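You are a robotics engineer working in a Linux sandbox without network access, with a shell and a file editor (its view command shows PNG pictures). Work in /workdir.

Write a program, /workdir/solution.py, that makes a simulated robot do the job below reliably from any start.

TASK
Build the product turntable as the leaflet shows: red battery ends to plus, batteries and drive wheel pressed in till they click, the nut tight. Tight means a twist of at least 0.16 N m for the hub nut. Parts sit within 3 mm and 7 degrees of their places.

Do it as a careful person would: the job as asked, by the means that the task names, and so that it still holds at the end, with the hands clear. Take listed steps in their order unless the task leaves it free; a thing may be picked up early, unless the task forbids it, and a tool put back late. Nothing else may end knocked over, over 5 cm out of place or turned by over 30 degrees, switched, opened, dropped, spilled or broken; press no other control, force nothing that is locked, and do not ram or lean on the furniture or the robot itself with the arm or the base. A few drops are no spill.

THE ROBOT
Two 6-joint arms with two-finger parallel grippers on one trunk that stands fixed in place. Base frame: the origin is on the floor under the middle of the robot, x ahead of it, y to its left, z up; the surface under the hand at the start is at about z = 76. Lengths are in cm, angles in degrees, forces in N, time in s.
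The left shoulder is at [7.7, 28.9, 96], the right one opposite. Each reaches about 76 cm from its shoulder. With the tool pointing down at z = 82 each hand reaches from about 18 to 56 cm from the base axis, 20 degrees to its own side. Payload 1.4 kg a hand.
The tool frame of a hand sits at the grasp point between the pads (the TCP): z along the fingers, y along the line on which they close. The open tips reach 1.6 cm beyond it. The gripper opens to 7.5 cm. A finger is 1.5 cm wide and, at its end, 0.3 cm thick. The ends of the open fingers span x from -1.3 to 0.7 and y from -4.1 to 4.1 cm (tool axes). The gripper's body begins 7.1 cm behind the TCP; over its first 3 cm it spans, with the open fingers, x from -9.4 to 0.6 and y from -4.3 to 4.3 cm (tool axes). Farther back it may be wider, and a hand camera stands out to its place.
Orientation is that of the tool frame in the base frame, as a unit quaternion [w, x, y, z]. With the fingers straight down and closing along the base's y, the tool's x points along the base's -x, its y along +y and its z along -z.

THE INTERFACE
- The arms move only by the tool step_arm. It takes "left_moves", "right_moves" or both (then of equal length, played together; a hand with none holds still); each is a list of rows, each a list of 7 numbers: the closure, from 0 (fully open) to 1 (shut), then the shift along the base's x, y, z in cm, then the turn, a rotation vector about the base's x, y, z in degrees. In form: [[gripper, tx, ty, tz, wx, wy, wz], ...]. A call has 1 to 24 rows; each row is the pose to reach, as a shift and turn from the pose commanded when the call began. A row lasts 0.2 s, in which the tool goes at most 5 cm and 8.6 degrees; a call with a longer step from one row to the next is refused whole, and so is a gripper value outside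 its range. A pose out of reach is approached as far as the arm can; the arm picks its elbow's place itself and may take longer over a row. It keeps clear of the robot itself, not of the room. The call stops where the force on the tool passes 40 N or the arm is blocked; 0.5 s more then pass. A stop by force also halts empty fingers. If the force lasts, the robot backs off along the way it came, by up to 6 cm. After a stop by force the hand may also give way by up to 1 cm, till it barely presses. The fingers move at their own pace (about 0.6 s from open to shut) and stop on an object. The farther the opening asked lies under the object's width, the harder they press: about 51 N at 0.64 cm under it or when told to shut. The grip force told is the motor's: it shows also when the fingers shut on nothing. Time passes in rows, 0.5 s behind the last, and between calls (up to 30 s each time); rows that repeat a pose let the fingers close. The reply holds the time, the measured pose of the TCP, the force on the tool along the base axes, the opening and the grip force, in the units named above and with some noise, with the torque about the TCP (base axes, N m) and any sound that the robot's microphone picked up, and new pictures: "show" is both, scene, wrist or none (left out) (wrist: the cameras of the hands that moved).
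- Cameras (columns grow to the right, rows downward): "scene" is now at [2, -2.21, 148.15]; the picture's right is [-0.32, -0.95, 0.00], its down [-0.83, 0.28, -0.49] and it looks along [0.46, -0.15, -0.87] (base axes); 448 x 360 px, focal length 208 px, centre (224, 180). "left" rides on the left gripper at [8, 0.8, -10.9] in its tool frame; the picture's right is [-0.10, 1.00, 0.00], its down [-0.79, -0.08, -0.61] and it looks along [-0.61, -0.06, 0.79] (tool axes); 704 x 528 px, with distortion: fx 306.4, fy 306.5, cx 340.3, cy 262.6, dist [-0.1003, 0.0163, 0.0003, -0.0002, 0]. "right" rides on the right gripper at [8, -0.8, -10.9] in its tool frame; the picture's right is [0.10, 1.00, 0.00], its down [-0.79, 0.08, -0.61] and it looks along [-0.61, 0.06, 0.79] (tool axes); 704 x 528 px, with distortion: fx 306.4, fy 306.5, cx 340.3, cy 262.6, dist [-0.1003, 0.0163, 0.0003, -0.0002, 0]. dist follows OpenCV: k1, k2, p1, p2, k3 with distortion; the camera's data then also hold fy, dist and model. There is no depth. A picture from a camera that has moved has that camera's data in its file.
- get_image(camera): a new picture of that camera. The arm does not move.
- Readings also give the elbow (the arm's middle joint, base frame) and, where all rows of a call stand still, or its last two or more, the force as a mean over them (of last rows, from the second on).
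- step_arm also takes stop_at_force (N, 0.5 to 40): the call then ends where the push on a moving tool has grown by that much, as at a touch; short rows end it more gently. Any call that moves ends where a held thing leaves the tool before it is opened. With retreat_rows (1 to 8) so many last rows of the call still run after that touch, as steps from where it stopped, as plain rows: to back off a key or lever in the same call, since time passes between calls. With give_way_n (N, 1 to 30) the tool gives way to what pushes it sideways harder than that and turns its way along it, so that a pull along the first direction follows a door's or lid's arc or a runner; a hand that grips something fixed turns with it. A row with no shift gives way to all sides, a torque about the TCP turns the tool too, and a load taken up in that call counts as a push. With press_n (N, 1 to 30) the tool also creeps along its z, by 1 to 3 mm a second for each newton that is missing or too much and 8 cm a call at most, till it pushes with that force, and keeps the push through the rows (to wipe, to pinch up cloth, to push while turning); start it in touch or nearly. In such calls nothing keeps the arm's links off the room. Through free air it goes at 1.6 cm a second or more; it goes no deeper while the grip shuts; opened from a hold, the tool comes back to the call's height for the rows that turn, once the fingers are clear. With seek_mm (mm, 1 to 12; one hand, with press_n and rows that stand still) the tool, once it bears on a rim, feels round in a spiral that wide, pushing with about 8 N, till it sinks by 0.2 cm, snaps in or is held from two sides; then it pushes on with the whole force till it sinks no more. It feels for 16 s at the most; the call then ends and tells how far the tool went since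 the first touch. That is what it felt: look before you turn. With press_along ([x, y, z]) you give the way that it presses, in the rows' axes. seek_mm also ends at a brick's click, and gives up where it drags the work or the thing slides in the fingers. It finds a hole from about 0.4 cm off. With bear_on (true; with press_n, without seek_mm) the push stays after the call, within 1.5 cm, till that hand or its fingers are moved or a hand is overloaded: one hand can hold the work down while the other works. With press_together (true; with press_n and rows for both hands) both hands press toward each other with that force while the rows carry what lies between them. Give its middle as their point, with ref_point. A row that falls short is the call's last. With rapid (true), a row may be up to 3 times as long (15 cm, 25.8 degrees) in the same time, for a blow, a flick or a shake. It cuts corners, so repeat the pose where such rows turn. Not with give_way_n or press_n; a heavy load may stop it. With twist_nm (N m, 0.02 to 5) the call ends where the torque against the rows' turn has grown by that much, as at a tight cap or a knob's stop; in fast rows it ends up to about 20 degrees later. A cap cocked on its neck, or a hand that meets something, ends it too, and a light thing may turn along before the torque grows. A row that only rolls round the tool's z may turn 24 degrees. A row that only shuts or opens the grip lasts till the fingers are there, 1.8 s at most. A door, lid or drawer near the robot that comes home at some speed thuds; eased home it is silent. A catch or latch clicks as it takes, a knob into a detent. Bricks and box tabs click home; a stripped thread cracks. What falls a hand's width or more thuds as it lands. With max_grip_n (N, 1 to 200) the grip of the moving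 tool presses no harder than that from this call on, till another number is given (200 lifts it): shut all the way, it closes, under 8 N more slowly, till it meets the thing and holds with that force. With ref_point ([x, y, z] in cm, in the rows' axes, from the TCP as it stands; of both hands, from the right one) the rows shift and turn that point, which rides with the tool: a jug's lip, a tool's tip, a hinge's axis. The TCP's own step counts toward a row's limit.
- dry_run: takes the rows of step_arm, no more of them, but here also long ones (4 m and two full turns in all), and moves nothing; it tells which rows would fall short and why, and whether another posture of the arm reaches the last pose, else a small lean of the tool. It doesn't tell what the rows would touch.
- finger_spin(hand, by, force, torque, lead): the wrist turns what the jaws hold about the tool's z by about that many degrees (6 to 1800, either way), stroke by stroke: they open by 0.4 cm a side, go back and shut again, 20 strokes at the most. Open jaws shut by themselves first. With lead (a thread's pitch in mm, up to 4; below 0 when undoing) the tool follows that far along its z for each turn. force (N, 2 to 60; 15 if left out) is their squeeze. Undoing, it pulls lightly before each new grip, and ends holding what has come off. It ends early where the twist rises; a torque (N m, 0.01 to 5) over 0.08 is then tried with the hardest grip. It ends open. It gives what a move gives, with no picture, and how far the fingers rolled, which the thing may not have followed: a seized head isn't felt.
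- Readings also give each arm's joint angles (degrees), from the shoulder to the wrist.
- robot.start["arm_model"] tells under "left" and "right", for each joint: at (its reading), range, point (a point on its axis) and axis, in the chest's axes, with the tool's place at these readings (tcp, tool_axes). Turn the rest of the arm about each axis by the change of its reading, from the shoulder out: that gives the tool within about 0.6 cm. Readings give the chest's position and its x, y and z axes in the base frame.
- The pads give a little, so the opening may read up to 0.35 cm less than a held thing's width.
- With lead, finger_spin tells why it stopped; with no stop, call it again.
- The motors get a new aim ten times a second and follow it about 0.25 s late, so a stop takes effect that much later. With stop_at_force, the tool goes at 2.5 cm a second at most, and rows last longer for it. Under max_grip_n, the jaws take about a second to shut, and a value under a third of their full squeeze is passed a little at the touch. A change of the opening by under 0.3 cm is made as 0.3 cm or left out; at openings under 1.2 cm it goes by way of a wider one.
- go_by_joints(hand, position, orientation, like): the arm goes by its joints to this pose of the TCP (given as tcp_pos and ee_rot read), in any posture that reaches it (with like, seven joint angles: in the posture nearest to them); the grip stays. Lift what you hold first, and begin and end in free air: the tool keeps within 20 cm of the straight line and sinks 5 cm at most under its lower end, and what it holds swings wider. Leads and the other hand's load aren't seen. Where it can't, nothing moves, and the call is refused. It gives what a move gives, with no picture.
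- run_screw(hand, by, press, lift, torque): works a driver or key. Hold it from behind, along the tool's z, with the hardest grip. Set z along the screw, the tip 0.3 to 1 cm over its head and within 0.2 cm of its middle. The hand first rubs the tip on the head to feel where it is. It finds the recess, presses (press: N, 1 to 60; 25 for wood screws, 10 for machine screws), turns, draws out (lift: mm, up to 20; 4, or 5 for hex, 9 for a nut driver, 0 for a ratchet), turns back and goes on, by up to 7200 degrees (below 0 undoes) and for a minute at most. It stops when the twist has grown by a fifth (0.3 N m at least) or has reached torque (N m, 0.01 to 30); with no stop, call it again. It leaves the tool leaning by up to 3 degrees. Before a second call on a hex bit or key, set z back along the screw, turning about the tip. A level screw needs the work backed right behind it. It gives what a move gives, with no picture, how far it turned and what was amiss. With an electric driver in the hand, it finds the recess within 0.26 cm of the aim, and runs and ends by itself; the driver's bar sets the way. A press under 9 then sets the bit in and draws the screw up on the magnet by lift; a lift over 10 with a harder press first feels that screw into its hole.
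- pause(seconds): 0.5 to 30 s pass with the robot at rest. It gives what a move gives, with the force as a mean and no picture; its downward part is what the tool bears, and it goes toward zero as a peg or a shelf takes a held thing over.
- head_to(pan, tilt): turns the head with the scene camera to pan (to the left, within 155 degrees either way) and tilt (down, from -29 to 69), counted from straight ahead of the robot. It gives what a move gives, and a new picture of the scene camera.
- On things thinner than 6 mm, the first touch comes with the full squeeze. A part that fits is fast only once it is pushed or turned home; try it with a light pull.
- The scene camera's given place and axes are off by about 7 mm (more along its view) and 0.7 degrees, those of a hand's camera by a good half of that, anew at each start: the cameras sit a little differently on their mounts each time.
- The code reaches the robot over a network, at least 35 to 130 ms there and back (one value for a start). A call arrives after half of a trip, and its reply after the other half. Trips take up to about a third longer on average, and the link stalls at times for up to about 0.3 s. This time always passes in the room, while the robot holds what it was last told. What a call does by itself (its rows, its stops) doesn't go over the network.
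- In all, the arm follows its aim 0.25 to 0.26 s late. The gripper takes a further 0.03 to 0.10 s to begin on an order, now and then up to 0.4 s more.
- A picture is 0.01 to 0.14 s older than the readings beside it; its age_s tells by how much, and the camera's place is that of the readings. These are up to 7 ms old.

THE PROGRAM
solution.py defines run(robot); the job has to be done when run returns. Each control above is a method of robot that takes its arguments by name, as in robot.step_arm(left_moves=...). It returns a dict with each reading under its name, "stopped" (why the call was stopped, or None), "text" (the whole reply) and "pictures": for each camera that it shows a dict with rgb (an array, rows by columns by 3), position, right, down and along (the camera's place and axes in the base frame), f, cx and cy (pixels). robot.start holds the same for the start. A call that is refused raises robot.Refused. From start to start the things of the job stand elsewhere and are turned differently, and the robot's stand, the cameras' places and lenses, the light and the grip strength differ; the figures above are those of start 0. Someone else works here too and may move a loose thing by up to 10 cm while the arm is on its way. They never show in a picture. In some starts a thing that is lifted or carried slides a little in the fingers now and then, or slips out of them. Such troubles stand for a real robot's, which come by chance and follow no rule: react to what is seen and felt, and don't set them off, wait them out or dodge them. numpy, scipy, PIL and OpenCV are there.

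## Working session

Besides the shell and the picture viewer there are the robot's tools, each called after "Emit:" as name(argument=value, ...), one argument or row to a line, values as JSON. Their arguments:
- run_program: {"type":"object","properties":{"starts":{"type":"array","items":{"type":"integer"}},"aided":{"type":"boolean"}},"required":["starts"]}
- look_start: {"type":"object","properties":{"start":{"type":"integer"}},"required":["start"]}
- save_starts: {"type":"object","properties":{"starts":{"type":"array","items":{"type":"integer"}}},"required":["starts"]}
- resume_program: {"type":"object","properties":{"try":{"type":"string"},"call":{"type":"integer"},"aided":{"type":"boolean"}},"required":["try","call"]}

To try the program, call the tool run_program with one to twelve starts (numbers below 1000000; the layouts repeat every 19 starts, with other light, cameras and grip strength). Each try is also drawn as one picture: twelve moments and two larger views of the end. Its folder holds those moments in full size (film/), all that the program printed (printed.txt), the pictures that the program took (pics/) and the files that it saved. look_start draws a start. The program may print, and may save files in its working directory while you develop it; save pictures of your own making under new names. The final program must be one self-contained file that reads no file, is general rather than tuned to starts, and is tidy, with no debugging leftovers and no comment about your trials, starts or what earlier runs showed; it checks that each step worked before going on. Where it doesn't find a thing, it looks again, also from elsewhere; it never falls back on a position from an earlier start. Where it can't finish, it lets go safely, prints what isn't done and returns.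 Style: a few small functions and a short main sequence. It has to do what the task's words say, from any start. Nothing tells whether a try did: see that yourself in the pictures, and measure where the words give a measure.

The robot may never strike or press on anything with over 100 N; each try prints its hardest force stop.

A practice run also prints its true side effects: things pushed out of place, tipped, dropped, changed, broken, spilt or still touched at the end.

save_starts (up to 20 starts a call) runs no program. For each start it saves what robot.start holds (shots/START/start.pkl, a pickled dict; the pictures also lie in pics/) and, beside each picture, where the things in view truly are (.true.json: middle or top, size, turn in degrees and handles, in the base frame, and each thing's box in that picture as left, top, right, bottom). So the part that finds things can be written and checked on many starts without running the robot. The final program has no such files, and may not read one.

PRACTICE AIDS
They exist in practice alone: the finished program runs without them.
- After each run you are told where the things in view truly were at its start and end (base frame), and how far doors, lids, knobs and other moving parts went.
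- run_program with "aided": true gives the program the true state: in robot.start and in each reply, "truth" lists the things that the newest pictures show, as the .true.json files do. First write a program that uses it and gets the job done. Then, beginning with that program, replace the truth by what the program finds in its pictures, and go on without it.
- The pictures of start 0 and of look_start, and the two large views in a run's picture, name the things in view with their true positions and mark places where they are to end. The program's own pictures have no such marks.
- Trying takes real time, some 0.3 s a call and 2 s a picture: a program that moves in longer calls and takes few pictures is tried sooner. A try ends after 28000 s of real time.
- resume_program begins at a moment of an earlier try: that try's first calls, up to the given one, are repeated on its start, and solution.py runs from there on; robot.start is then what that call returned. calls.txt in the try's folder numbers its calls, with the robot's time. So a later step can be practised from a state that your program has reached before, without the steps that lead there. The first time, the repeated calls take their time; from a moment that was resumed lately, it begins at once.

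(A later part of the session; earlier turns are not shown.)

```bash
cd /workdir && python3 final.py && python3 -c "import solution" && cp solution.py old/final_057.py && cp -r src old/src_057 && sed -n '/def search/,/def on_base/p;/def locate(self/,/def resting/p' solution.py
```

```text
undefined set()
1760 lines; longest 150
def search_base(view, product, centre, reach):
    places = base_spots(view, product, centre, reach)
    return find_base(view, product, [pose(place, rot(Z * turn)) for place in places for turn in range(0, 360, 8)], 1.8)


def find_rectangle(points, tint, size):
    """The pose of the rectangle of this size along whose edges a picture from above has most tint inside against outside."""
    tint, scored = tint.filled(np.ma.median(tint)).astype(np.float32), []
    tint = tint.clip(*np.percentile(tint, (25, 99)))
    for R in (rot(Z * turn) for turn in np.arange(0, 180, 1.5)):
        depth = (size / 2 - abs((points - points.mean((0, 1))) @ R)[..., :2]).min(-1)
        inside, outside = (abs(depth - middle) < 0.7 for middle in (0.7, -0.7))
        score = cv2.filter2D(tint, -1, inside / inside.sum() - outside / outside.sum(), borderType=cv2.BORDER_REPLICATE)
        scored.append((pose(points.reshape(-1, 3)[score.argmax()], R), score.max()))
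    return best_of(scored)[0]


def find_boards(views, centre):
    """Points of the work board with their distance from its edge, and points of the ribbed parts board that lies on it."""
    layers = [from_above(view, centre, 38, LEVEL, 0.4) for view in views]
    colours = np.ma.median(np.ma.array([c for _, c, _ in layers], mask=[np.dstack([~shown] * 3) for _, _, shown in layers]), 0)
    points, boards = layers[0][0], []
    for size, tint in BOARDS:
        depth = (size / 2 - abs(apply(inv(find_rectangle(points, (colours * tint).sum(2), size)), points))[..., :2]).min(-1)
        colours[depth < 0], inside = np.ma.masked, depth[::3, ::3] > 0
        boards.append((points[::3, ::3][inside], depth[::3, ::3][inside]))
    return boards[0], boards[1][0] + Z * 0.6


# ---------------------------------------------------------------- moving an arm

# A joint's command has to lead it by so many times the way that it is to go, and by so many degrees at the most.
DRAG, FRICTION = np.array([0.7, 2.5, 0.7, 0.8, 2, 0.9]), np.array([0.22, 0.85, 0.55, 0.45, 0.42, 0.33])
STIFFNESS = np.array([1.4, 1.4, 1.4, 0.18, 0.2, 0.18])  # N m for each degree of lead
HELD_UP = 0.8  # a tool that stays so many cm short of its aim has met something
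FREE_AIR = LEVEL + 11
PLATFORM_FRONT, PLATFORM_TOP = 17.6, 86.6  # what the arms stand on
NOTHING = np.zeros((0, 3))
LEANS = sorted(range(-50, 51), key=abs)


class Trouble(Exception):
    """A step did not work."""


class Arm:
    """One arm. Its poses are true ones: what the motors read, corrected by the arm's calibration."""

    def __init__(self, robot, side):
        self.robot, self.side, self.chain = robot, side, Chain(robot.start, side)
        self.sign = 1 if side == "left" else -1
        self.errors, self.gains = np.zeros(9), np.ones(3)
        self.closure, self.load, self.other, self.seen, self.heard, self.aim_known = 0.0, NOTHING, None, [], "", True
        self.columns = np.vstack([ring(r, z, 2) + self.chain.foot * [1, y, 0] for r, y in ((6.5, 1), (9, -1)) for z in range(86, 112, 2)]
                                 + [[PLATFORM_FRONT - 0.5, y, PLATFORM_TOP - 0.5] for y in range(-45, 46, 2)])
        self.note(robot.start)
        self.aim = self.chain.inverse(self.read)
        self.mount = inv(self.read) @ View(robot.start["pictures"][side]).T

    def note(self, reply):
        w, *xyz = reply[self.side + "_ee_rot"]
        self.read = pose(reply[self.side + "_tcp_pos"], Rotation.from_quat([*xyz, w]).as_matrix())
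        self.force, self.moment, self.width = (np.array(reply[self.side + name]) for name in ("_ft_force", "_moment", "_width"))
        self.reply = reply

    def true(self, q, errors=None):
        errors = self.errors if errors is None else errors
        return moved(self.chain.forward(q + errors[:6]), errors[6:])

    def joints(self, T):
        return self.chain.inverse(moved(T, -self.errors[6:])) - self.errors[:6]

    @property
    def q(self):
        return self.chain.inverse(self.read)

    @property
    def pose(self):
        return self.true(self.q)

    def step(self, path, **options):
        """One call that leads the command through these joint angles."""
        start, poses = self.chain.forward(self.aim), [self.chain.forward(q) for q in path]
        rows = [[self.closure, *(T - start)[:3, 3].tolist(), *rotvec(T @ inv(start)).tolist()] for T in poses]
        try:
            reply = self.robot.step_arm(**{self.side + "_moves": rows}, **options)
        except self.robot.Refused as refusal:
            raise Trouble(f"a move of the {self.side} arm was refused: {refusal}") from None
        self.note(reply)
        self.aim, self.heard = path[-1], self.heard + str(reply.get("heard") or "")
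        if reply["stopped"] or "out of reach" in reply["text"]:
            for arm in (self, self.other):
                arm.note(reply)
                arm.aim, arm.aim_known = arm.q, False
            raise Trouble(f"the {self.side} arm didn't finish a move: {reply['stopped'] or 'out of reach'}")

    def renew_aim(self):
        """A move that is cut short leaves the command somewhere near the tool. Put it where the tool is."""
        aim, (position, orientation, like) = self.q, (self.reply[self.side + name] for name in ("_tcp_pos", "_ee_rot", "_joint angles"))
        with suppress(self.robot.Refused):
            self.note(self.robot.go_by_joints(hand=self.side, position=position, orientation=orientation, like=like))
            self.aim, self.aim_known = aim, True

    def follow(self, stops, pace):
        """Lead the command through these joint angles at no more than pace cm a row."""
        path = [self.aim]
        for q in stops:
            count = 1
            while True:
                part = np.linspace(path[-1], q, count + 1)
                poses = [self.chain.forward(p) for p in part]
                size = max(max(norm(g[:3]) / pace, norm(g[3:]) / 8) for g in map(gap, poses, poses[1:]))
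                if size <= 1:
                    break
                count = max(count + 1, int(count * size))
            path += list(part[1:])
        for first in range(1, len(path), 24):
            self.step(path[first:first + 24])

    def within_limits(self, T):
        """Joint angles that bring the tool to T, leaning as little as the joints' limits allow."""
        across = unit(np.cross(Z, T[:3, 3] - self.chain.foot))
        q = self.joints(np.array([pose(T[:3, 3], rot(across * lean) @ T[:3, :3]) for lean in LEANS]))
        pitches = np.minimum(q - self.chain.limits[:, 0], self.chain.limits[:, 1] - q)[:, 1:4].min(1)
        return q[np.minimum(pitches, 3).argmax()].clip(*(self.chain.limits + [3, -3]).T)

    def glide(self, poses, pace=0.7, lead=0):
        """Go through these poses, each joint's command leading by its friction. In touch, the soft arm presses
        with 3 to 10 N for each cm that a pose lies beyond it."""
        q, goals, path = self.q, [self.within_limits(T) for T in poses], []
        slack = self.aim - lead - q
        slack = np.where(slack * (goals[0] - q) > 0, slack.clip(-FRICTION, FRICTION), 0) * 0.6
        for goal in goals:
            slack, q = np.clip(slack + DRAG * (goal - q), -FRICTION, FRICTION), goal
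            path.append(q + slack + lead)
        self.follow(path, pace)

    def straight(self, goal):
        """Go to a pose along a straight line."""
        start = self.pose
        step = gap(start, goal)
        self.glide([nudged(start, step * share) for share in np.linspace(0, 1, 2 + int(norm(step[:3]) / 0.6))[1:]])

    def settle(self, T, tolerance):
        """Come to rest at T. The joints stick, so it takes a few goes."""
        lead = np.zeros(6)
        for attempt in range(7):
            miss = (self.pose - T)[:3, 3]
            if norm(miss * [1, 1, 0.5]) < tolerance * (1 + attempt / 5) and norm(gap(self.pose, T)[3:]) < 1.5:
                break
            if attempt > 3 and norm(miss) > HELD_UP:
                self.aim_known = False
                raise Trouble(f"the {self.side} arm doesn't get to its aim")
            lead += (attempt > 1) * 0.3 * (self.within_limits(T) - self.q).clip(-FRICTION, FRICTION)
            self.glide([T], lead=lead)

    def sink(self, goal, height, lowest):
        """Go down toward a goal from a height over it until the tool is held up."""
        while height > lowest and (self.pose - goal)[2, 3] - height < HELD_UP:
            height -= 0.5
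            self.glide([moved(goal, Z * height)])

    def press_till_click(self, point, most):
        """Press straight down at a point of the load, harder and harder."""
        q, held = self.within_limits(moved(self.pose, -Z * 0.3)), apply(inv(self.pose), point)
        levers = np.array([apply(self.true(q) - self.true(q + step), held)[2] for step in np.eye(6)]) / np.radians(100)
        for force in range(8, most + 1, 4):
            if "snap" not in self.heard:
                self.follow([q + force * levers / STIFFNESS + FRICTION * np.tanh(levers / 0.03)], 0.7)
        self.relax()
        return "snap" in self.heard

    def relax(self):
        self.follow([self.q], 0.7)

    def set_opening(self, width, **options):
        self.closure = closure_for(width)
        self.step([self.aim] * 2, **options)

    def lift_needed(self, T):
        return max(0, FREE_AIR - apply(T, np.vstack([gripper_corners(self.width), self.load]))[:, 2].min())

    def cleared(self, T):
        """T raised into the free air and moved off the arm's own column."""
        out = unit((T[:3, 3] - self.chain.foot) * [1, 1, 0])
        return moved(T, Z * self.lift_needed(T) + out * max(0, 9 - ((apply(T, gripper_corners(OPEN)) - self.chain.foot) @ out).min()))

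    def travel(self, goal, opening=None):
        """Go to a pose by way of the free air above the work."""
        start = self.pose
        rise, fall = ([moved(T, Z * z) for z in np.linspace(0, self.lift_needed(T), 1 + int(np.ceil(self.lift_needed(T) / 2.5)))]
                      for T in (start, goal))
        ends = self.within_limits(rise[-1]), self.within_limits(fall[-1])
        across = [self.true(q) for q in np.linspace(*ends, 2 + int(norm(gap(start, goal)) / 25))]
        if len(rise) > 1 and (not self.aim_known or (opening or 0) > self.width + 1):
            self.glide(rise[1:], pace=3)
            rise = []
        if not self.aim_known:
            self.renew_aim()
        self.closure = self.closure if opening is None else closure_for(opening)
        self.glide(rise[1:] + [self.cleared(T) for T in across[1:-1]] + fall[::-1], pace=3)

    def park(self):
        goal = pose([26, 45 * self.sign, 98], DOWN)
        if norm((self.pose - goal)[:3, 3]) > 4:
            self.travel(goal)

    def look(self):
        view = View(self.robot.get_image(camera=self.side)["pictures"][self.side], self.gains)
        view.arm, view.q, view.width = self, self.q, self.width
        return self.place_view(view)

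    def place_view(self, view):
        """Give a view of this hand's camera its calibrated pose, and mask the gripper in it."""
        tool = self.true(view.q)
        view.T, view.hidden[:] = tool @ self.mount, 0
        for side in (1, -1):
            for piece in ([FINGER_OUTSIDE[:6], FINGER_INSIDE[:4]], [FINGER_OUTSIDE[5:], FINGER_INSIDE[3:], FINGER_ROOT[1:]]):
                view.hide(apply(tool, finger_points(np.vstack(piece), view.width, side)))
        view.hide(apply(tool, block_corners(np.array([[-9.5, -6, -9], [1, 6, -5.4]]))))
        return view

    def costs(self, poses, obstacles, floor, width, opening, lift=0, least_room=4):
        """How awkward each pose is for this arm: leaning, near a joint's limit, or close to things. Infinite where it can't be taken."""
        lean = angle(poses[:, :3, 2], -Z)
        room = self.chain.room(self.joints(np.array([poses, moved(poses, Z * lift), moved(poses, -poses[:, :3, 2] * min(lift, 3))]))).min(0)
        cost = np.where((lean < 64) & (room > least_room), (lean / 30) ** 2 + (np.maximum(14 - room, 0) / 8) ** 2, np.inf)
        usable = np.flatnonzero(np.isfinite(cost))
        if len(usable):
            R, p = poses[usable, :3, :3], poses[usable, :3, 3]
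            corners = gripper_corners(opening)
            x, _, z = np.moveaxis(R @ corners.T + p[:, :, None], 1, 0)
            tips, body = z[:, corners[:, 2] > 0].min(1) - floor + 0.25, (z[:, corners[:, 2] < 0].min(1) - LEVEL - 0.3) * 0.4
            clearance = np.minimum(np.minimum(tips, body), np.maximum(x - PLATFORM_FRONT, z - PLATFORM_TOP).min(1))
            for points, span in ((obstacles, opening), (self.columns, OPEN)):
                near = points[norm(points - p.mean(0), axis=1) < 19 + norm(p - p.mean(0), axis=1).max()]
                local = ((near - p[:, None]) @ R).astype(np.float32)
                clearance = np.minimum(gripper_distance(local, width, span).min(1, initial=9), clearance)
            cost[usable] += np.where(clearance > -0.15, (np.maximum(0.55 - clearance, 0) / 0.2) ** 2, np.inf)
        return cost

    def vantage(self, target, wish, distance, obstacles, floor):
        """The cost and pose of the best place from which the camera sees a target over the fingertips, looking about along wish."""
        turns = np.array([rot(Z * yaw) @ rot(Y * pitch) @ DOWN for yaw in range(-180, 180, 12) for pitch in (12, 0, -10, -20, -30, -40)])
        sight, reaches = turns @ unit([-0.36, 0, 1]), np.array([1, 1.2, 1.45, 1.75, 2.1])
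        poses = np.array([pose(target - s * distance * r - R @ self.mount[:3, 3], R) for r in reaches for R, s in zip(turns, sight)])
        cost = self.costs(poses, obstacles + Z * 1.5, floor, OPEN, OPEN) + np.add.outer(8 * (reaches - 1), (angle(sight, wish) / 15) ** 2).ravel()
        return cost.min(), poses[cost.argmin()]


# ---------------------------------------------------------------- calibration

ERROR_SPREAD = np.array([1, 1, 1, 3, 1.5, 3, 0.15, 0.15, 0.15])
SIGHTING_SPREAD = np.array([0.08, 0.08, 0.08, 0.25, 0.25, 0.25])


def calibrate_camera(arm, views):
    """Find where the camera truly sits from the open fingers in its pictures."""
    outline = finger_edges(OPEN)
    for view in views:
        view.T, view.hidden[:] = arm.mount, 0
    distances = [pose(unit(arm.mount[:3, 3]) * nearer) for nearer in np.linspace(-1.8, 1.8, 9)]
    guesses = [pose(T[:3, 3]) for view in views[:3] for T in ranked(view, lambda eye: outline, distances, 1.3)[:2]]
    T, quality = best_of(fit_pose(views, lambda eye: outline, T, [0.5] * 3 + [0.02] * 3, (8, 6, 4, 3, 2)) for T in guesses)
    if quality < 0.55:
        raise Trouble(f"the {arm.side} camera doesn't make out its fingers")
    arm.mount = inv(T) @ arm.mount


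def calibrate_joints(arms):
    """Find the joints' offsets with which all that the arms have seen shows one level base. Returns that base's pose."""
    arms = [arm for arm in arms if arm.seen]
    q, T = arms[0].seen[0]
    first = arms[0].true(q) @ T
    first = pose([*first[:2, 3], LEVEL], rot(Z * np.degrees(np.arctan2(first[1, 0], first[0, 0]))))

    def base(x):
        return nudged(first, [*x[:3], 0, 0, x[3]])

    def misfit(x):
        errors = x[4:].reshape(-1, 9)
        misses = [gap(base(x), arm.true(q, e) @ T) for arm, e in zip(arms, errors) for q, T in arm.seen]
        return np.r_[(misses / SIGHTING_SPREAD).ravel(), (errors / ERROR_SPREAD).ravel(), x[2] / 0.15]

    x = least_squares(misfit, np.r_[np.zeros(4), *(arm.errors for arm in arms)], loss="soft_l1", f_scale=2, max_nfev=30).x
    for arm, errors in zip(arms, x[4:].reshape(-1, 9)):
        arm.errors = errors
    return base(x)


def calibrate(arm, views, product, centre):
    """Calibrate an arm, its camera's place and its colours from views of the base."""
    calibrate_camera(arm, views)
    arm.seen, colours = [], {}
    for view in views + views:
        arm.place_view(view)
        if view not in colours:
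            T, quality = (search_base(view, product, centre, 18) if product.pose is None
                          else find_base(view, product, [product.pose], 2 if arm.seen else 5))
            if quality > 0.6:
                arm.seen.append((view.q, inv(arm.true(view.q)) @ T))
                uv = view.project(apply(T, np.vstack([ring(r, 1.5, 0.3) for r in np.arange(1, 7.6, 0.5)])))
                colours[view] = view.sample(uv[view.shows(uv)]).mean(0)
                product.pose = calibrate_joints([arm.other, arm])
    misses = [norm(gap(product.pose, arm.true(q) @ T)[:3]) for q, T in arm.seen]
    if len(misses) < 2 or np.median(misses) > 0.5:
        raise Trouble(f"the {arm.side} camera doesn't see the base well enough")
    gains = 60 / np.median(list(colours.values()), axis=0)
    arm.gains = arm.gains * gains
    for view in views:
        view.smooth *= gains.astype(np.float32)


# ---------------------------------------------------------------- knowing where things are

# What a camera looks at, as an offset from a centre (mirrored for the right arm), and by how much it turns for it.
CLOSE_LOOKS = [((0, 0), 0), ((-2, 2), 55), ((-2, 2), -55)]
SURVEY = CLOSE_LOOKS + [((-9, 16), 0), ((5, 20), 0), ((15, 6), 0)]
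ARM_REACH = 70
WIDE_SURVEY = [((-12, 2), -30), ((-10, 20), 30), ((-4, 34), 0), ((12, 30), -30), ((6, 14), 30), ((20, 12), 0), ((18, -2), 30)]


class Bench:
    """The arms, the product, and the parts that still lie about."""

    def __init__(self, robot):
        self.robot, self.product, self.board, self.ribs = robot, Product(), None, NOTHING
        self.arms = left, right = Arm(robot, "left"), Arm(robot, "right")
        left.other, right.other = right, left
        self.loose = [Part(kind) for kind in PARTS]

    def obstacles(self, but=None):
        return np.vstack([self.product.points(), self.ribs] + [part.points() for part in self.loose if part is not but and part.pose is not None])

    def nearest_first(self, point):
        return sorted(self.arms, key=lambda arm: norm(arm.chain.foot - point))

    def look_at(self, arm, target, turn, distance, obstacles, floor):
        """A view of the target, from the arm's side or turned from there. None if the arm has no place to look from."""
        wish = rot(Z * turn) @ unit((target - arm.chain.foot) * [1, 1, 0]) * 0.5 - Z
        cost, T = arm.vantage(target, wish, distance, obstacles, floor)
        if np.isfinite(cost):
            arm.other.park()
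            with suppress(Trouble):
                arm.travel(T, OPEN)
            return arm.look()

    def look_around(self, arm, centre, looks):
        views = [self.look_at(arm, centre + [x, y * arm.sign, 1], turn, 27, NOTHING, FREE_AIR + 0.5) for (x, y), turn in looks]
        return [view for view in views if view]

    def leads(self):
        """Where to search for the base: at what the head's camera spots, and then all along the bench."""
        for pan in (0, 20, -20):
            for arm in self.arms:
                arm.park()
            view = View(self.robot.head_to(pan=pan, tilt=55)["pictures"]["scene"])
            yield from base_spots(view, self.product, np.array([46, 0, LEVEL]), 26)
        yield from (np.array([38, y, LEVEL]) for y in (0, 20, -20))

    def set_up(self):
        for centre in self.leads():
            try:
                return self.survey(centre)
            except Trouble as trouble:
                print(f"Looking again: {trouble}.")
        raise Trouble("the base wasn't found")

    def survey(self, centre):
        """Calibrate both arms on the base, and find the parts and the bare board."""
        self.product.pose, all_views = None, []
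        for arm in self.arms:
            arm.errors, arm.seen = np.zeros(9), []
        for arm in self.nearest_first(centre):
            views = self.look_around(arm, centre, SURVEY)
            calibrate(arm, views, self.product, centre)
            all_views += views
        views, centre = [view.arm.place_view(view) for view in all_views], self.product.pose[:3, 3]
        seen = {}
        for part in self.loose:
            if part.kind.name not in seen:
                seen[part.kind.name] = self.search(views, part.kind, centre, 42, LEVEL)
            self.place(part, seen[part.kind.name])
        self.board, self.ribs = find_boards(views, centre)

    def search(self, views, kind, centre, reach, level):
        """The sightings of a kind of part that lie within the arms' reach; on the table, only where the product doesn't hide it."""
        seen = [s for view in views for s in sightings(view, kind, centre, reach, level)]
        seen = [s for s in seen if min(norm((s.T[:3, 3] - arm.chain.foot)[:2]) for arm in self.arms) < ARM_REACH]
        return [s for s in seen if level > LEVEL or not self.product.hides(s.T[:3, 3], s.view.T[:3, 3])]

    def place(self, part, seen):
        """Give a part the free place on which these sightings agree best, if there is one. Its dead ends count against a place."""
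        part.pose = None
        free = [s for s in seen if not self.is_known(s)]
        T, support = best_of((T, support - part.times_in_vain(T)) for support, T in (agreed(s, free, part.shape) for s in free))
        part.pose = T if support > 0.9 else None
        return part.pose is not None

    def on_base(self, T):
    def locate(self, part):
        """Find a part's exact pose. If it isn't where it was, search around there, then all over the bench, then in the product."""
        if part.pose is not None and part.times_in_vain(part.pose) < 2 and self.inspect(part):
            return
        base, top = self.product.pose[:3, 3], LEVEL + (4.9 if self.product.covered() else 1)
        last = base if part.pose is None else np.r_[part.pose[:2, 3], LEVEL]
        searches = (last, 1, CLOSE_LOOKS, 18, LEVEL), (base, 2, WIDE_SURVEY, 48, LEVEL), (base, 2, CLOSE_LOOKS, 9, top)
        for centre, arms, looks, reach, level in searches:
            views = [view for arm in self.nearest_first(centre)[:arms] for view in self.look_around(arm, centre, looks)]
            seen = self.search(views, part.kind, centre, reach, level)
            if any(self.place(part, seen) and self.inspect(part) for _ in range(3)):
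                return
        part.pose, part.dead_ends = None, []
        raise Trouble(f"the {part.kind.name} wasn't found")

    def resting_places(self, part):
```

Emit:
run_program(
  starts=[246,245,244,232,233,234,235,236,237,238,239,240],
)

```text
start 246: the program ran to its end; ended at 1135 s after 730 calls; force stops 0; side effects: none; picture: runs/058_start246/film.png
truly, at the start (base frame, cm): turntable base middle [40.5, -11.8, 80.7], turned -90.0 degrees; roller middle [59.3, 2.2, 77.0], turned 91.0 degrees; roller middle [36.2, -3.1, 77.8], turned -171.0 degrees; roller middle [39.5, 8.6, 77.7], turned -178.0 degrees; motor middle [26.7, 13.0, 78.0], turned 123.0 degrees; platter middle [34.6, -35.1, 78.2], turned 35.0 degrees; plinth middle [52.8, -27.3, 78.9], turned -53.0 degrees; battery middle [33.1, 11.8, 77.5], turned 112.0 degrees; battery middle [54.9, -14.2, 77.5], turned -129.0 degrees; drive wheel middle [39.0, 12.1, 77.3], turned 1.0 degrees; hub nut middle [56.6, 14.8, 77.1], turned 105.0 degrees; ribbed parts board middle [41.5, 3.2, 77.2], turned -90.0 degrees; birch work board middle [42.5, -14.0, 76.4], turned -90.0 degrees; demonstration ear block middle [56.5, 38.4, 78.1], turned -90.0 degrees
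truly, at the end (base frame, cm): turntable base middle [40.6, -11.6, 80.7], turned -90.0 degrees; motor middle [40.6, -17.5, 79.2], turned 38.0 degrees; platter middle [40.6, -11.5, 81.7], turned 141.0 degrees; plinth middle [40.5, -11.5, 83.8], turned -86.0 degrees; hub nut middle [40.6, -11.6, 84.1], turned -82.0 degrees; demonstration ear block middle [56.5, 38.4, 78.1], turned -90.0 degrees; birch work board middle [42.5, -14.0, 76.4], turned -90.0 degrees; table tripod middle [60.1, -67.8, 94.2], turned -90.0 degrees; mobile phone middle [55.3, -75.5, 108.4], turned -112.0 degrees
truly, parts that move: right mouse button slides from 0 (shut) to 1 (open) mm: -0 at the start, -0 to -0 on the way, -0 at the end; mouse wheel turns from 0 (shut) to 360 (open) degrees: -0 at the start, -0 to -0 on the way, -0 at the end; left mouse button slides from 0 (shut) to 1 (open) mm: -0 at the start, -0 to -0 on the way, -0 at the end
Trying again: the right arm didn't finish a move: stopped in row 7 (right hand): the held thing left the tool; the commanded pose is now the measured one.
The hub nut twists back with 0.26 N m more than it did running free, after 6.0 turns.
The turntable is built.

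start 245: the program ran to its end; ended at 1308 s after 849 calls; force stops 0; side effects: none; picture: runs/058_start245/film.png
truly, at the start (base frame, cm): turntable base middle [50.5, -6.8, 80.7], turned -90.0 degrees; roller middle [39.7, 15.7, 77.8], turned -14.0 degrees; roller middle [56.2, 10.5, 78.6], turned 158.0 degrees; roller middle [47.0, 15.5, 77.8], turned -44.0 degrees; motor middle [44.0, 16.3, 78.4], turned -90.0 degrees; platter middle [45.7, -27.2, 78.2], turned 179.0 degrees; plinth middle [66.0, -12.4, 78.9], turned -47.0 degrees; battery middle [36.9, 6.5, 77.2], turned -173.0 degrees; battery middle [57.7, 19.8, 77.3], turned -73.0 degrees; drive wheel middle [48.2, 17.5, 77.3], turned 2.0 degrees; hub nut middle [38.3, 0.1, 77.5], turned 112.0 degrees; birch work board middle [52.5, -9.0, 76.4], turned -90.0 degrees; ribbed parts board middle [51.5, 8.2, 77.2], turned -90.0 degrees
truly, at the end (base frame, cm): turntable base middle [50.5, -6.8, 80.7], turned -90.0 degrees; roller middle [55.8, -9.7, 80.2], turned -28.0 degrees; roller middle [45.2, -9.6, 80.2], turned 28.0 degrees; roller middle [50.6, -0.7, 80.2], turned -90.0 degrees; motor middle [50.5, -12.8, 79.2], turned -92.0 degrees; platter middle [50.5, -6.8, 81.7], turned -144.0 degrees; plinth middle [50.6, -6.7, 83.8], turned 128.0 degrees; battery middle [53.2, -5.6, 78.8], turned -89.0 degrees; battery middle [47.8, -5.6, 78.7], turned -91.0 degrees; drive wheel middle [50.5, -12.8, 80.5], turned 135.0 degrees; hub nut middle [50.5, -6.8, 84.1], turned -171.0 degrees
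truly, parts that move: right mouse button slides from 0 (shut) to 1 (open) mm: -0 at the start, -0 to -0 on the way, -0 at the end; mouse wheel turns from 0 (shut) to 360 (open) degrees: -0 at the start, -0 to -0 on the way, -0 at the end; left mouse button slides from 0 (shut) to 1 (open) mm: -0 at the start, -0 to -0 on the way, -0 at the end
The hub nut twists back with 0.21 N m more than it did running free, after 6.1 turns.
The turntable is built.

start 244: the program ran to its end; ended at 1146 s after 713 calls; force stops 0; side effects: none; picture: runs/058_start244/film.png
truly, at the start (base frame, cm): turntable base middle [34.5, 2.7, 80.7], turned -91.0 degrees; roller middle [48.4, 19.2, 77.8], turned -179.0 degrees; roller middle [29.5, 12.0, 77.7], turned -93.0 degrees; roller middle [36.1, 15.0, 78.5], turned 136.0 degrees; motor middle [50.9, 24.5, 78.4], turned -101.0 degrees; platter middle [39.5, -24.4, 78.2], turned 114.0 degrees; plinth middle [47.2, -2.4, 78.9], turned -179.0 degrees; battery middle [47.1, 4.4, 77.5], turned -163.0 degrees; battery middle [22.4, 28.2, 77.5], turned -170.0 degrees; drive wheel middle [35.4, 25.8, 77.3], turned -91.0 degrees; hub nut middle [42.7, 26.7, 77.5], turned -174.0 degrees; ribbed parts board middle [35.8, 17.7, 77.2], turned -91.0 degrees; table tripod middle [55.1, -52.8, 94.2], turned -90.0 degrees; birch work board middle [36.5, 0.4, 76.4], turned -91.0 degrees; camera cable middle [66.4, -48.1, 89.2]; demonstration ear block middle [51.5, 53.4, 78.1], turned -90.0 degrees
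truly, at the end (base frame, cm): turntable base middle [34.8, 2.8, 80.7], turned -100.0 degrees; motor middle [33.7, -3.1, 79.2], turned 180.0 degrees; platter middle [34.8, 2.8, 81.7], turned 44.0 degrees; plinth middle [34.7, 2.7, 83.8], turned -164.0 degrees; hub nut middle [34.8, 2.8, 84.1], turned 153.0 degrees; table tripod middle [55.1, -52.8, 94.2], turned -90.0 degrees; mobile phone middle [50.3, -60.5, 108.4], turned -112.0 degrees; pocket camera middle [55.0, -55.1, 109.4], turned -112.0 degrees; camera swivel arm middle [55.6, -53.5, 114.3], turned to -0.0 degrees (shut -90.0, open 90.0); camera head middle [55.3, -54.6, 114.6], turned to -0.0 degrees (shut -45.0, open 45.0); demonstration ear block middle [51.5, 53.4, 78.1], turned -90.0 degrees; ribbed parts board middle [35.8, 17.7, 77.2], turned -91.0 degrees; camera cable middle [66.4, -48.1, 89.2]
truly, parts that move: camera swivel arm turns from -90 (shut) to 90 (open) degrees: -0 at the start, -0 to -0 on the way, -0 at the end; right mouse button slides from 0 (shut) to 1 (open) mm: -0 at the start, -0 to -0 on the way, -0 at the end; camera head turns from -45 (shut) to 45 (open) degrees: -0 at the start, -0 to -0 on the way, -0 at the end; mouse wheel turns from 0 (shut) to 360 (open) degrees: -0 at the start, -0 to -0 on the way, -0 at the end; left mouse button slides from 0 (shut) to 1 (open) mm: -0 at the start, -0 to -0 on the way, -0 at the end
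The hub nut twists back with 0.40 N m more than it did running free, after 6.1 turns.
The turntable is built.

start 232: the program ran to its end; ended at 1743 s after 968 calls; force stops 0; side effects: none; picture: runs/058_start232/film.png
truly, at the start (base frame, cm): turntable base middle [50.6, 1.5, 80.7], turned -91.0 degrees; roller middle [39.2, 23.1, 77.8], turned 163.0 degrees; roller middle [45.4, 16.6, 78.4], turned -94.0 degrees; roller middle [52.7, 10.8, 77.7], turned 144.0 degrees; motor middle [34.9, 1.8, 77.2], turned -92.0 degrees; platter middle [50.4, -24.4, 78.2], turned -173.0 degrees; plinth middle [68.4, -1.9, 78.7], turned -75.0 degrees; battery middle [67.8, 10.8, 77.3], turned 167.0 degrees; battery middle [57.3, 22.1, 77.5], turned -160.0 degrees; drive wheel middle [47.9, 24.3, 77.3], turned -177.0 degrees; hub nut middle [62.6, 27.0, 77.5], turned -121.0 degrees; ribbed parts board middle [51.7, 16.5, 77.2], turned -91.0 degrees; birch work board middle [52.5, -0.8, 76.4], turned -91.0 degrees
truly, at the end (base frame, cm): turntable base middle [50.6, 1.6, 80.7], turned -90.0 degrees; motor middle [50.5, -4.3, 79.2], turned 151.0 degrees; platter middle [50.6, 1.6, 81.7], turned -10.0 degrees; plinth middle [50.6, 1.7, 83.8], turned -98.0 degrees; mobile phone middle [65.3, -60.5, 108.4], turned -112.0 degrees; ribbed parts board middle [51.7, 16.5, 77.2], turned -91.0 degrees; table tripod middle [70.1, -52.8, 94.2], turned -90.0 degrees
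truly, parts that move: right mouse button slides from 0 (shut) to 1 (open) mm: -0 at the start, -0 to -0 on the way, -0 at the end; mouse wheel turns from 0 (shut) to 360 (open) degrees: -0 at the start, -0 to -0 on the way, -0 at the end; left mouse button slides from 0 (shut) to 1 (open) mm: -0 at the start, -0 to -0 on the way, -0 at the end; camera swivel arm turns from -90 (shut) to 90 (open) degrees: -0 at the start, -0 to -0 on the way, -0 at the end
Trying again: the right arm didn't finish a move: stopped in row 7 (right hand): the held thing left the tool; the commanded pose is now the measured one.
Trying again: the left arm didn't finish a move: out of reach.
Trying again: the left arm didn't finish a move: out of reach.
Trying again: the right arm didn't finish a move: out of reach.
The hub nut twists back with 0.26 N m more than it did running free, after 6.1 turns.
The turntable is built.

start 233: the program ran to its end; ended at 1170 s after 684 calls; force stops 0; side effects: none; picture: runs/058_start233/film.png
truly, at the start (base frame, cm): turntable base middle [36.2, -13.2, 80.7], turned -90.0 degrees; roller middle [21.5, 3.9, 76.9], turned 38.0 degrees; roller middle [40.5, -0.8, 78.5], turned 4.0 degrees; roller middle [36.9, 7.4, 77.7], turned 170.0 degrees; motor middle [23.9, -12.9, 78.4], turned 27.0 degrees; platter middle [36.6, -41.7, 78.2], turned 170.0 degrees; plinth middle [51.7, -25.6, 78.9], turned 46.0 degrees; battery middle [50.2, 5.0, 77.5], turned -54.0 degrees; battery middle [48.5, -11.6, 77.5], turned -75.0 degrees; drive wheel middle [36.7, 9.9, 77.3], turned -90.0 degrees; hub nut middle [50.9, 11.6, 77.5], turned 123.0 degrees; birch work board middle [38.2, -15.4, 76.4], turned -90.0 degrees; ribbed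 parts board middle [37.2, 1.8, 77.2], turned -90.0 degrees; turntable leaflet middle [72.0, -13.8, 89.3], turned -82.0 degrees
truly, at the end (base frame, cm): turntable base middle [36.2, -13.0, 80.7], turned -104.0 degrees; motor middle [34.8, -18.8, 79.2], turned -103.0 degrees; platter middle [36.2, -13.0, 81.7], turned 119.0 degrees; plinth middle [36.2, -13.0, 83.8], turned 94.0 degrees; hub nut middle [36.2, -13.0, 84.1], turned -88.0 degrees; demonstration ear block middle [51.5, 38.4, 78.1], turned -90.0 degrees; table tripod middle [55.1, -67.8, 94.2], turned -90.0 degrees; birch work board middle [38.2, -15.4, 76.4], turned -90.0 degrees; pocket camera middle [55.0, -70.1, 109.4], turned -112.0 degrees; mobile phone middle [50.3, -75.5, 108.4], turned -112.0 degrees; camera swivel arm middle [55.6, -68.5, 114.3], turned to -0.0 degrees (shut -90.0, open 90.0); camera head middle [55.3, -69.6, 114.6], turned to -0.0 degrees (shut -45.0, open 45.0); camera cable middle [66.4, -63.1, 89.2]
truly, parts that move: camera swivel arm turns from -90 (shut) to 90 (open) degrees: -0 at the start, -0 to -0 on the way, -0 at the end; right mouse button slides from 0 (shut) to 1 (open) mm: -0 at the start, -0 to -0 on the way, -0 at the end; camera head turns from -45 (shut) to 45 (open) degrees: -0 at the start, -0 to -0 on the way, -0 at the end; mouse wheel turns from 0 (shut) to 360 (open) degrees: -0 at the start, -0 to -0 on the way, -0 at the end; left mouse button slides from 0 (shut) to 1 (open) mm: -0 at the start, -0 to -0 on the way, -0 at the end
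The hub nut twists back with 0.40 N m more than it did running free, after 6.1 turns.
The turntable is built.

start 234: the program ran to its end; ended at 1165 s after 716 calls; force stops 0; side effects: none; picture: runs/058_start234/film.png
truly, at the start (base frame, cm): turntable base middle [45.4, -1.7, 80.7], turned -85.0 degrees; roller middle [60.3, 12.0, 77.8], turned -47.0 degrees; roller middle [45.7, 11.0, 78.5], turned 68.0 degrees; roller middle [49.3, 13.1, 78.6], turned -113.0 degrees; motor middle [59.1, 18.4, 78.4], turned -172.0 degrees; platter middle [43.4, -26.8, 78.2], turned 97.0 degrees; plinth middle [60.5, -13.7, 78.9], turned 132.0 degrees; battery middle [34.6, -7.3, 77.5], turned 88.0 degrees; battery middle [47.3, -12.9, 77.5], turned -3.0 degrees; drive wheel middle [43.9, 21.4, 77.3], turned -85.0 degrees; hub nut middle [58.2, 24.8, 77.5], turned -24.0 degrees; mobile phone middle [60.3, -65.4, 108.4], turned -112.0 degrees; table tripod middle [65.1, -57.7, 94.2], turned -90.0 degrees; demonstration ear block middle [61.5, 48.4, 78.1], turned -90.0 degrees; camera head middle [65.3, -59.5, 114.6], turned to -0.0 degrees (shut -45.0, open 45.0); ribbed parts board middle [45.1, 13.4, 77.2], turned -85.0 degrees
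truly, at the end (base frame, cm): turntable base middle [45.0, -1.4, 80.7], turned -89.0 degrees; motor middle [45.2, -7.3, 79.2], turned 154.0 degrees; platter middle [45.0, -1.4, 81.7], turned -24.0 degrees; plinth middle [45.1, -1.3, 83.8], turned 160.0 degrees; hub nut middle [45.0, -1.4, 84.1], turned -78.0 degrees; demonstration ear block middle [61.5, 48.4, 78.1], turned -90.0 degrees; mobile phone middle [60.3, -65.4, 108.4], turned -112.0 degrees; ribbed parts board middle [45.1, 13.4, 77.2], turned -85.0 degrees; table tripod middle [65.1, -57.7, 94.2], turned -90.0 degrees; camera head middle [65.3, -59.5, 114.6], turned to -0.0 degrees (shut -45.0, open 45.0)
truly, parts that move: camera head turns from -45 (shut) to 45 (open) degrees: -0 at the start, -0 to -0 on the way, -0 at the end; camera swivel arm turns from -90 (shut) to 90 (open) degrees: -0 at the start, -0 to -0 on the way, -0 at the end; right mouse button slides from 0 (shut) to 1 (open) mm: -0 at the start, -0 to -0 on the way, -0 at the end; mouse wheel turns from 0 (shut) to 360 (open) degrees: -0 at the start, -0 to -0 on the way, -0 at the end; left mouse button slides from 0 (shut) to 1 (open) mm: -0 at the start, -0 to -0 on the way, -0 at the end; ear plug case lid turns from 0 (shut) to 170 (open) degrees: 26 at the start, 26 to 26 on the way, 26 at the end
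The hub nut twists back with 0.28 N m more than it did running free, after 6.0 turns.
The turntable is built.

start 235: the program ran to its end; ended at 999 s after 632 calls; force stops 0; side effects: none; picture: runs/058_start235/film.png
truly, at the start (base frame, cm): turntable base middle [35.5, -11.8, 80.7], turned -90.0 degrees; roller middle [23.3, -1.0, 77.8], turned 17.0 degrees; roller middle [30.1, 11.6, 77.8], turned -156.0 degrees; roller middle [40.7, 4.3, 78.6], turned 40.0 degrees; motor middle [50.8, 11.6, 78.4], turned -14.0 degrees; platter middle [47.1, -36.0, 78.2], turned 169.0 degrees; plinth middle [47.5, -21.8, 78.9], turned -90.0 degrees; battery middle [50.8, -12.8, 77.5], turned -64.0 degrees; battery middle [44.5, 0.5, 78.3], turned 13.0 degrees; drive wheel middle [36.0, 11.3, 77.3], turned -90.0 degrees; hub nut middle [23.8, -9.7, 77.5], turned -16.0 degrees; birch work board middle [37.5, -14.0, 76.4], turned -90.0 degrees; ribbed parts board middle [36.5, 3.2, 77.2], turned -90.0 degrees
truly, at the end (base frame, cm): turntable base middle [35.5, -11.8, 80.7], turned -91.0 degrees; roller middle [30.3, -14.5, 80.2], turned 27.0 degrees; roller middle [35.6, -5.7, 80.2], turned -91.0 degrees; roller middle [40.7, -14.7, 80.2], turned -30.0 degrees; motor middle [35.4, -17.8, 79.2], turned -36.0 degrees; platter middle [35.5, -11.8, 81.7], turned 36.0 degrees; plinth middle [35.5, -11.8, 83.8], turned -8.0 degrees; battery middle [38.2, -10.6, 78.8], turned -91.0 degrees; battery middle [32.8, -10.5, 78.8], turned -91.0 degrees; drive wheel middle [35.4, -17.8, 80.5], turned -164.0 degrees; hub nut middle [35.5, -11.8, 84.1], turned 33.0 degrees; demonstration ear block middle [51.5, 38.4, 78.1], turned -90.0 degrees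; table tripod middle [55.1, -67.8, 94.2], turned -90.0 degrees; birch work board middle [37.5, -14.0, 76.4], turned -90.0 degrees; pocket camera middle [55.0, -70.1, 109.4], turned -112.0 degrees; mobile phone middle [50.3, -75.5, 108.4], turned -112.0 degrees
truly, parts that move: camera swivel arm turns from -90 (shut) to 90 (open) degrees: -0 at the start, -0 to -0 on the way, -0 at the end; right mouse button slides from 0 (shut) to 1 (open) mm: -0 at the start, -0 to -0 on the way, -0 at the end; camera head turns from -45 (shut) to 45 (open) degrees: -0 at the start, -0 to -0 on the way, -0 at the end; ear plug case lid turns from 0 (shut) to 170 (open) degrees: 26 at the start, 26 to 26 on the way, 26 at the end; mouse wheel turns from 0 (shut) to 360 (open) degrees: -0 at the start, -0 to -0 on the way, -0 at the end; left mouse button slides from 0 (shut) to 1 (open) mm: -0 at the start, -0 to -0 on the way, -0 at the end
The hub nut twists back with 0.30 N m more than it did running free, after 6.1 turns.
The turntable is built.

start 236: the program ran to its end; ended at 1214 s after 736 calls; force stops 0; side effects: none; picture: runs/058_start236/film.png
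truly, at the start (base frame, cm): turntable base middle [45.4, -7.4, 80.7], turned -90.0 degrees; roller middle [56.2, -12.8, 77.8], turned -75.0 degrees; roller middle [41.1, 15.5, 77.8], turned 1.0 degrees; roller middle [47.0, 10.2, 78.4], turned -83.0 degrees; motor middle [41.7, 17.8, 78.4], turned -94.0 degrees; platter middle [38.8, -30.9, 78.2], turned 22.0 degrees; plinth middle [31.1, -12.5, 78.6], turned 98.0 degrees; battery middle [62.4, -5.8, 77.4], turned -168.0 degrees; battery middle [53.2, 0.1, 77.5], turned 16.0 degrees; drive wheel middle [50.0, 16.4, 77.3], turned 172.0 degrees; hub nut middle [61.6, 8.1, 77.5], turned -37.0 degrees; birch work board middle [47.3, -9.7, 76.4], turned -90.0 degrees; ribbed parts board middle [46.5, 7.6, 77.2], turned -90.0 degrees
truly, at the end (base frame, cm): turntable base middle [45.2, -7.3, 80.7], turned -92.0 degrees; motor middle [45.0, -13.2, 79.2], turned 118.0 degrees; platter middle [45.2, -7.3, 81.7], turned -46.0 degrees; plinth middle [45.2, -7.3, 83.8], turned -149.0 degrees; hub nut middle [45.2, -7.3, 84.1], turned -74.0 degrees; demonstration ear block middle [61.5, 43.4, 78.1], turned -90.0 degrees; table tripod middle [65.1, -62.8, 94.2], turned -90.0 degrees; mobile phone middle [60.3, -70.5, 108.4], turned -112.0 degrees; pocket camera middle [65.0, -65.1, 109.4], turned -112.0 degrees
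truly, parts that move: right mouse button slides from 0 (shut) to 1 (open) mm: -0 at the start, -0 to -0 on the way, -0 at the end; mouse wheel turns from 0 (shut) to 360 (open) degrees: -0 at the start, -0 to -0 on the way, -0 at the end; left mouse button slides from 0 (shut) to 1 (open) mm: -0 at the start, -0 to -0 on the way, -0 at the end; ear plug case lid turns from 0 (shut) to 170 (open) degrees: 26 at the start, 26 to 26 on the way, 26 at the end
Trying again: the battery isn't held as it should be.
The hub nut twists back with 0.26 N m more than it did running free, after 6.0 turns.
The turntable is built.

start 237: the program ran to its end; ended at 1218 s after 734 calls; force stops 0; side effects: none; picture: runs/058_start237/film.png
truly, at the start (base frame, cm): turntable base middle [36.4, -0.7, 80.7], turned -174.0 degrees; roller middle [28.5, 21.1, 77.8], turned -59.0 degrees; roller middle [39.8, 17.1, 78.4], turned -130.0 degrees; roller middle [42.4, 12.6, 78.5], turned -117.0 degrees; motor middle [52.6, 24.8, 78.4], turned -92.0 degrees; platter middle [44.3, -25.0, 78.2], turned 15.0 degrees; plinth middle [57.9, -5.5, 78.9], turned -129.0 degrees; battery middle [56.1, 17.1, 77.5], turned -49.0 degrees; battery middle [34.2, 8.3, 77.5], turned 6.0 degrees; drive wheel middle [42.8, 22.6, 77.3], turned -175.0 degrees; hub nut middle [55.8, 7.3, 77.5], turned -120.0 degrees; ribbed parts board middle [41.7, 14.8, 77.2], turned -84.0 degrees; birch work board middle [44.4, -2.2, 76.4], turned -84.0 degrees
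truly, at the end (base frame, cm): turntable base middle [36.6, -0.6, 80.7], turned 179.0 degrees; motor middle [30.6, -0.5, 79.2], turned -98.0 degrees; platter middle [36.6, -0.6, 81.7], turned 42.0 degrees; plinth middle [36.6, -0.5, 83.8], turned -107.0 degrees; hub nut middle [36.6, -0.6, 84.1], turned 69.0 degrees; mobile phone middle [55.3, -60.5, 108.4], turned -112.0 degrees; table tripod middle [60.1, -52.8, 94.2], turned -90.0 degrees; pocket camera middle [60.0, -55.1, 109.4], turned -112.0 degrees; demonstration ear block middle [56.5, 53.4, 78.1], turned -90.0 degrees; camera swivel arm middle [60.6, -53.5, 114.3], turned to -0.0 degrees (shut -90.0, open 90.0); camera head middle [60.3, -54.6, 114.6], turned to -0.0 degrees (shut -45.0, open 45.0); ribbed parts board middle [41.7, 14.8, 77.2], turned -84.0 degrees
truly, parts that move: camera swivel arm turns from -90 (shut) to 90 (open) degrees: -0 at the start, -0 to -0 on the way, -0 at the end; right mouse button slides from 0 (shut) to 1 (open) mm: -0 at the start, -0 to -0 on the way, -0 at the end; mouse wheel turns from 0 (shut) to 360 (open) degrees: -0 at the start, -0 to -0 on the way, -0 at the end; camera head turns from -45 (shut) to 45 (open) degrees: -0 at the start, -0 to -0 on the way, -0 at the end
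The hub nut twists back with 0.37 N m more than it did running free, after 6.1 turns.
The turntable is built.

start 238: the program ran to its end; ended at 1606 s after 912 calls; force stops 0; side effects: none; picture: runs/058_start238/film.png
truly, at the start (base frame, cm): turntable base middle [51.8, 2.8, 80.7], turned -86.0 degrees; roller middle [51.2, 13.2, 77.7], turned -17.0 degrees; roller middle [55.6, 24.5, 77.8], turned -50.0 degrees; motor middle [46.3, 31.5, 77.2], turned 2.0 degrees; platter middle [46.5, -23.6, 78.2], turned -43.0 degrees; plinth middle [66.7, -9.6, 78.9], turned -8.0 degrees; battery middle [38.5, 2.2, 77.3], turned 19.0 degrees; battery middle [66.6, 4.0, 77.5], turned 31.0 degrees; drive wheel middle [50.8, 25.9, 77.3], turned -86.0 degrees; hub nut middle [37.9, 9.4, 76.9], turned 70.0 degrees; birch work board middle [54.0, 0.7, 76.4], turned -86.0 degrees; ribbed parts board middle [51.9, 17.8, 77.2], turned -86.0 degrees
truly, at the end (base frame, cm): turntable base middle [51.8, 3.0, 80.7], turned -90.0 degrees; motor middle [51.8, -2.9, 79.2], turned 53.0 degrees; platter middle [51.8, 3.0, 81.7], turned 142.0 degrees; plinth middle [51.9, 3.0, 83.8], turned -4.0 degrees; ribbed parts board middle [51.8, 17.8, 77.2], turned -86.0 degrees; mobile phone middle [65.3, -60.4, 108.4], turned -112.0 degrees
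truly, parts that move: right mouse button slides from 0 (shut) to 1 (open) mm: -0 at the start, -0 to -0 on the way, -0 at the end; mouse wheel turns from 0 (shut) to 360 (open) degrees: -0 at the start, -0 to -0 on the way, -0 at the end; camera head turns from -45 (shut) to 45 (open) degrees: -0 at the start, -0 to -0 on the way, -0 at the end; left mouse button slides from 0 (shut) to 1 (open) mm: -0 at the start, -0 to -0 on the way, -0 at the end; ear plug case lid turns from 0 (shut) to 170 (open) degrees: 26 at the start, 26 to 26 on the way, 26 at the end
The hub nut twists back with 0.32 N m more than it did running free, after 6.1 turns.
The turntable is built.

start 239: the program ran to its end; ended at 1264 s after 756 calls; force stops 0; side effects: none; picture: runs/058_start239/film.png
truly, at the start (base frame, cm): turntable base middle [35.3, 2.2, 80.7], turned -91.0 degrees; roller middle [23.1, 7.4, 77.8], turned -165.0 degrees; roller middle [31.0, 16.9, 78.6], turned -160.0 degrees; roller middle [30.5, 24.8, 77.8], turned -22.0 degrees; motor middle [20.0, 27.3, 77.2], turned -93.0 degrees; platter middle [41.4, -21.0, 78.2], turned 0.0 degrees; plinth middle [53.4, 7.0, 78.7], turned -50.0 degrees; battery middle [42.2, 27.4, 77.5], turned 134.0 degrees; battery middle [49.1, 23.0, 77.5], turned 173.0 degrees; drive wheel middle [36.2, 25.3, 77.3], turned -91.0 degrees; hub nut middle [53.1, 17.7, 76.9], turned 71.0 degrees; ribbed parts board middle [36.6, 17.2, 77.2], turned -91.0 degrees; birch work board middle [37.3, -0.1, 76.4], turned -91.0 degrees; demonstration ear block middle [51.5, 53.4, 78.1], turned -90.0 degrees
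truly, at the end (base frame, cm): turntable base middle [35.6, 2.4, 80.7], turned -96.0 degrees; motor middle [34.9, -3.6, 79.2], turned 147.0 degrees; platter middle [35.6, 2.4, 81.7], turned -12.0 degrees; plinth middle [35.7, 2.5, 83.8], turned 84.0 degrees; table tripod middle [55.1, -52.8, 94.2], turned -90.0 degrees; mobile phone middle [50.3, -60.5, 108.4], turned -112.0 degrees; demonstration ear block middle [51.5, 53.4, 78.1], turned -90.0 degrees; pocket camera middle [55.0, -55.1, 109.4], turned -112.0 degrees; camera swivel arm middle [55.6, -53.5, 114.3], turned to -0.0 degrees (shut -90.0, open 90.0); camera head middle [55.3, -54.6, 114.6], turned to -0.0 degrees (shut -45.0, open 45.0); ribbed parts board middle [36.6, 17.2, 77.2], turned -91.0 degrees; camera cable middle [66.4, -48.1, 89.2]
truly, parts that move: camera swivel arm turns from -90 (shut) to 90 (open) degrees: -0 at the start, -0 to -0 on the way, -0 at the end; right mouse button slides from 0 (shut) to 1 (open) mm: -0 at the start, -0 to -0 on the way, -0 at the end; camera head turns from -45 (shut) to 45 (open) degrees: -0 at the start, -0 to -0 on the way, -0 at the end; mouse wheel turns from 0 (shut) to 360 (open) degrees: -0 at the start, -0 to -0 on the way, -0 at the end
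The hub nut twists back with 0.34 N m more than it did running free, after 6.1 turns.
The turntable is built.

start 240: the program ran to its end; ended at 1221 s after 781 calls; force stops 0; side effects: none; picture: runs/058_start240/film.png
truly, at the start (base frame, cm): turntable base middle [34.4, -8.7, 80.7], turned -91.0 degrees; roller middle [23.1, 3.6, 77.8], turned 18.0 degrees; roller middle [36.1, 4.0, 78.5], turned -29.0 degrees; roller middle [28.8, 12.3, 77.7], turned 163.0 degrees; motor middle [22.6, -1.0, 78.4], turned -61.0 degrees; platter middle [40.6, -35.4, 78.2], turned -141.0 degrees; plinth middle [51.6, -12.2, 78.8], turned 117.0 degrees; battery middle [49.9, 9.1, 77.5], turned 2.0 degrees; battery middle [49.2, 1.8, 77.5], turned 98.0 degrees; drive wheel middle [39.2, 12.6, 77.3], turned 167.0 degrees; hub nut middle [22.5, 19.0, 76.7], turned 60.0 degrees; ribbed parts board middle [35.8, 6.3, 77.2], turned -91.0 degrees; birch work board middle [36.3, -11.0, 76.4], turned -91.0 degrees; turntable leaflet middle [69.3, -5.9, 89.3], turned -83.0 degrees; demonstration ear block middle [51.5, 43.4, 78.1], turned -90.0 degrees
truly, at the end (base frame, cm): turntable base middle [34.4, -8.7, 80.7], turned -100.0 degrees; roller middle [35.4, -2.9, 80.2], turned 81.0 degrees; motor middle [33.4, -14.6, 79.2], turned 78.0 degrees; platter middle [34.4, -8.8, 81.7], turned -64.0 degrees; plinth middle [34.4, -8.8, 83.8], turned 102.0 degrees; battery middle [31.9, -7.1, 78.8], turned -100.0 degrees; hub nut middle [34.4, -8.7, 84.1], turned 89.0 degrees; demonstration ear block middle [51.5, 43.4, 78.1], turned -90.0 degrees; table tripod middle [55.1, -62.8, 94.2], turned -90.0 degrees; mobile phone middle [50.3, -70.5, 108.4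], turned -112.0 degrees; birch work board middle [36.3, -11.0, 76.4], turned -91.0 degrees; camera cable middle [66.4, -58.1, 89.2]; ribbed parts board middle [35.8, 6.3, 77.2], turned -91.0 degrees
truly, parts that move: right mouse button slides from 0 (shut) to 1 (open) mm: -0 at the start, -0 to -0 on the way, -0 at the end; mouse wheel turns from 0 (shut) to 360 (open) degrees: -0 at the start, -0 to -0 on the way, -0 at the end; left mouse button slides from 0 (shut) to 1 (open) mm: -0 at the start, -0 to -0 on the way, -0 at the end
Trying again: the hub nut is held askew.
The hub nut twists back with 0.28 N m more than it did running free, after 6.1 turns.
The turntable is built.
```

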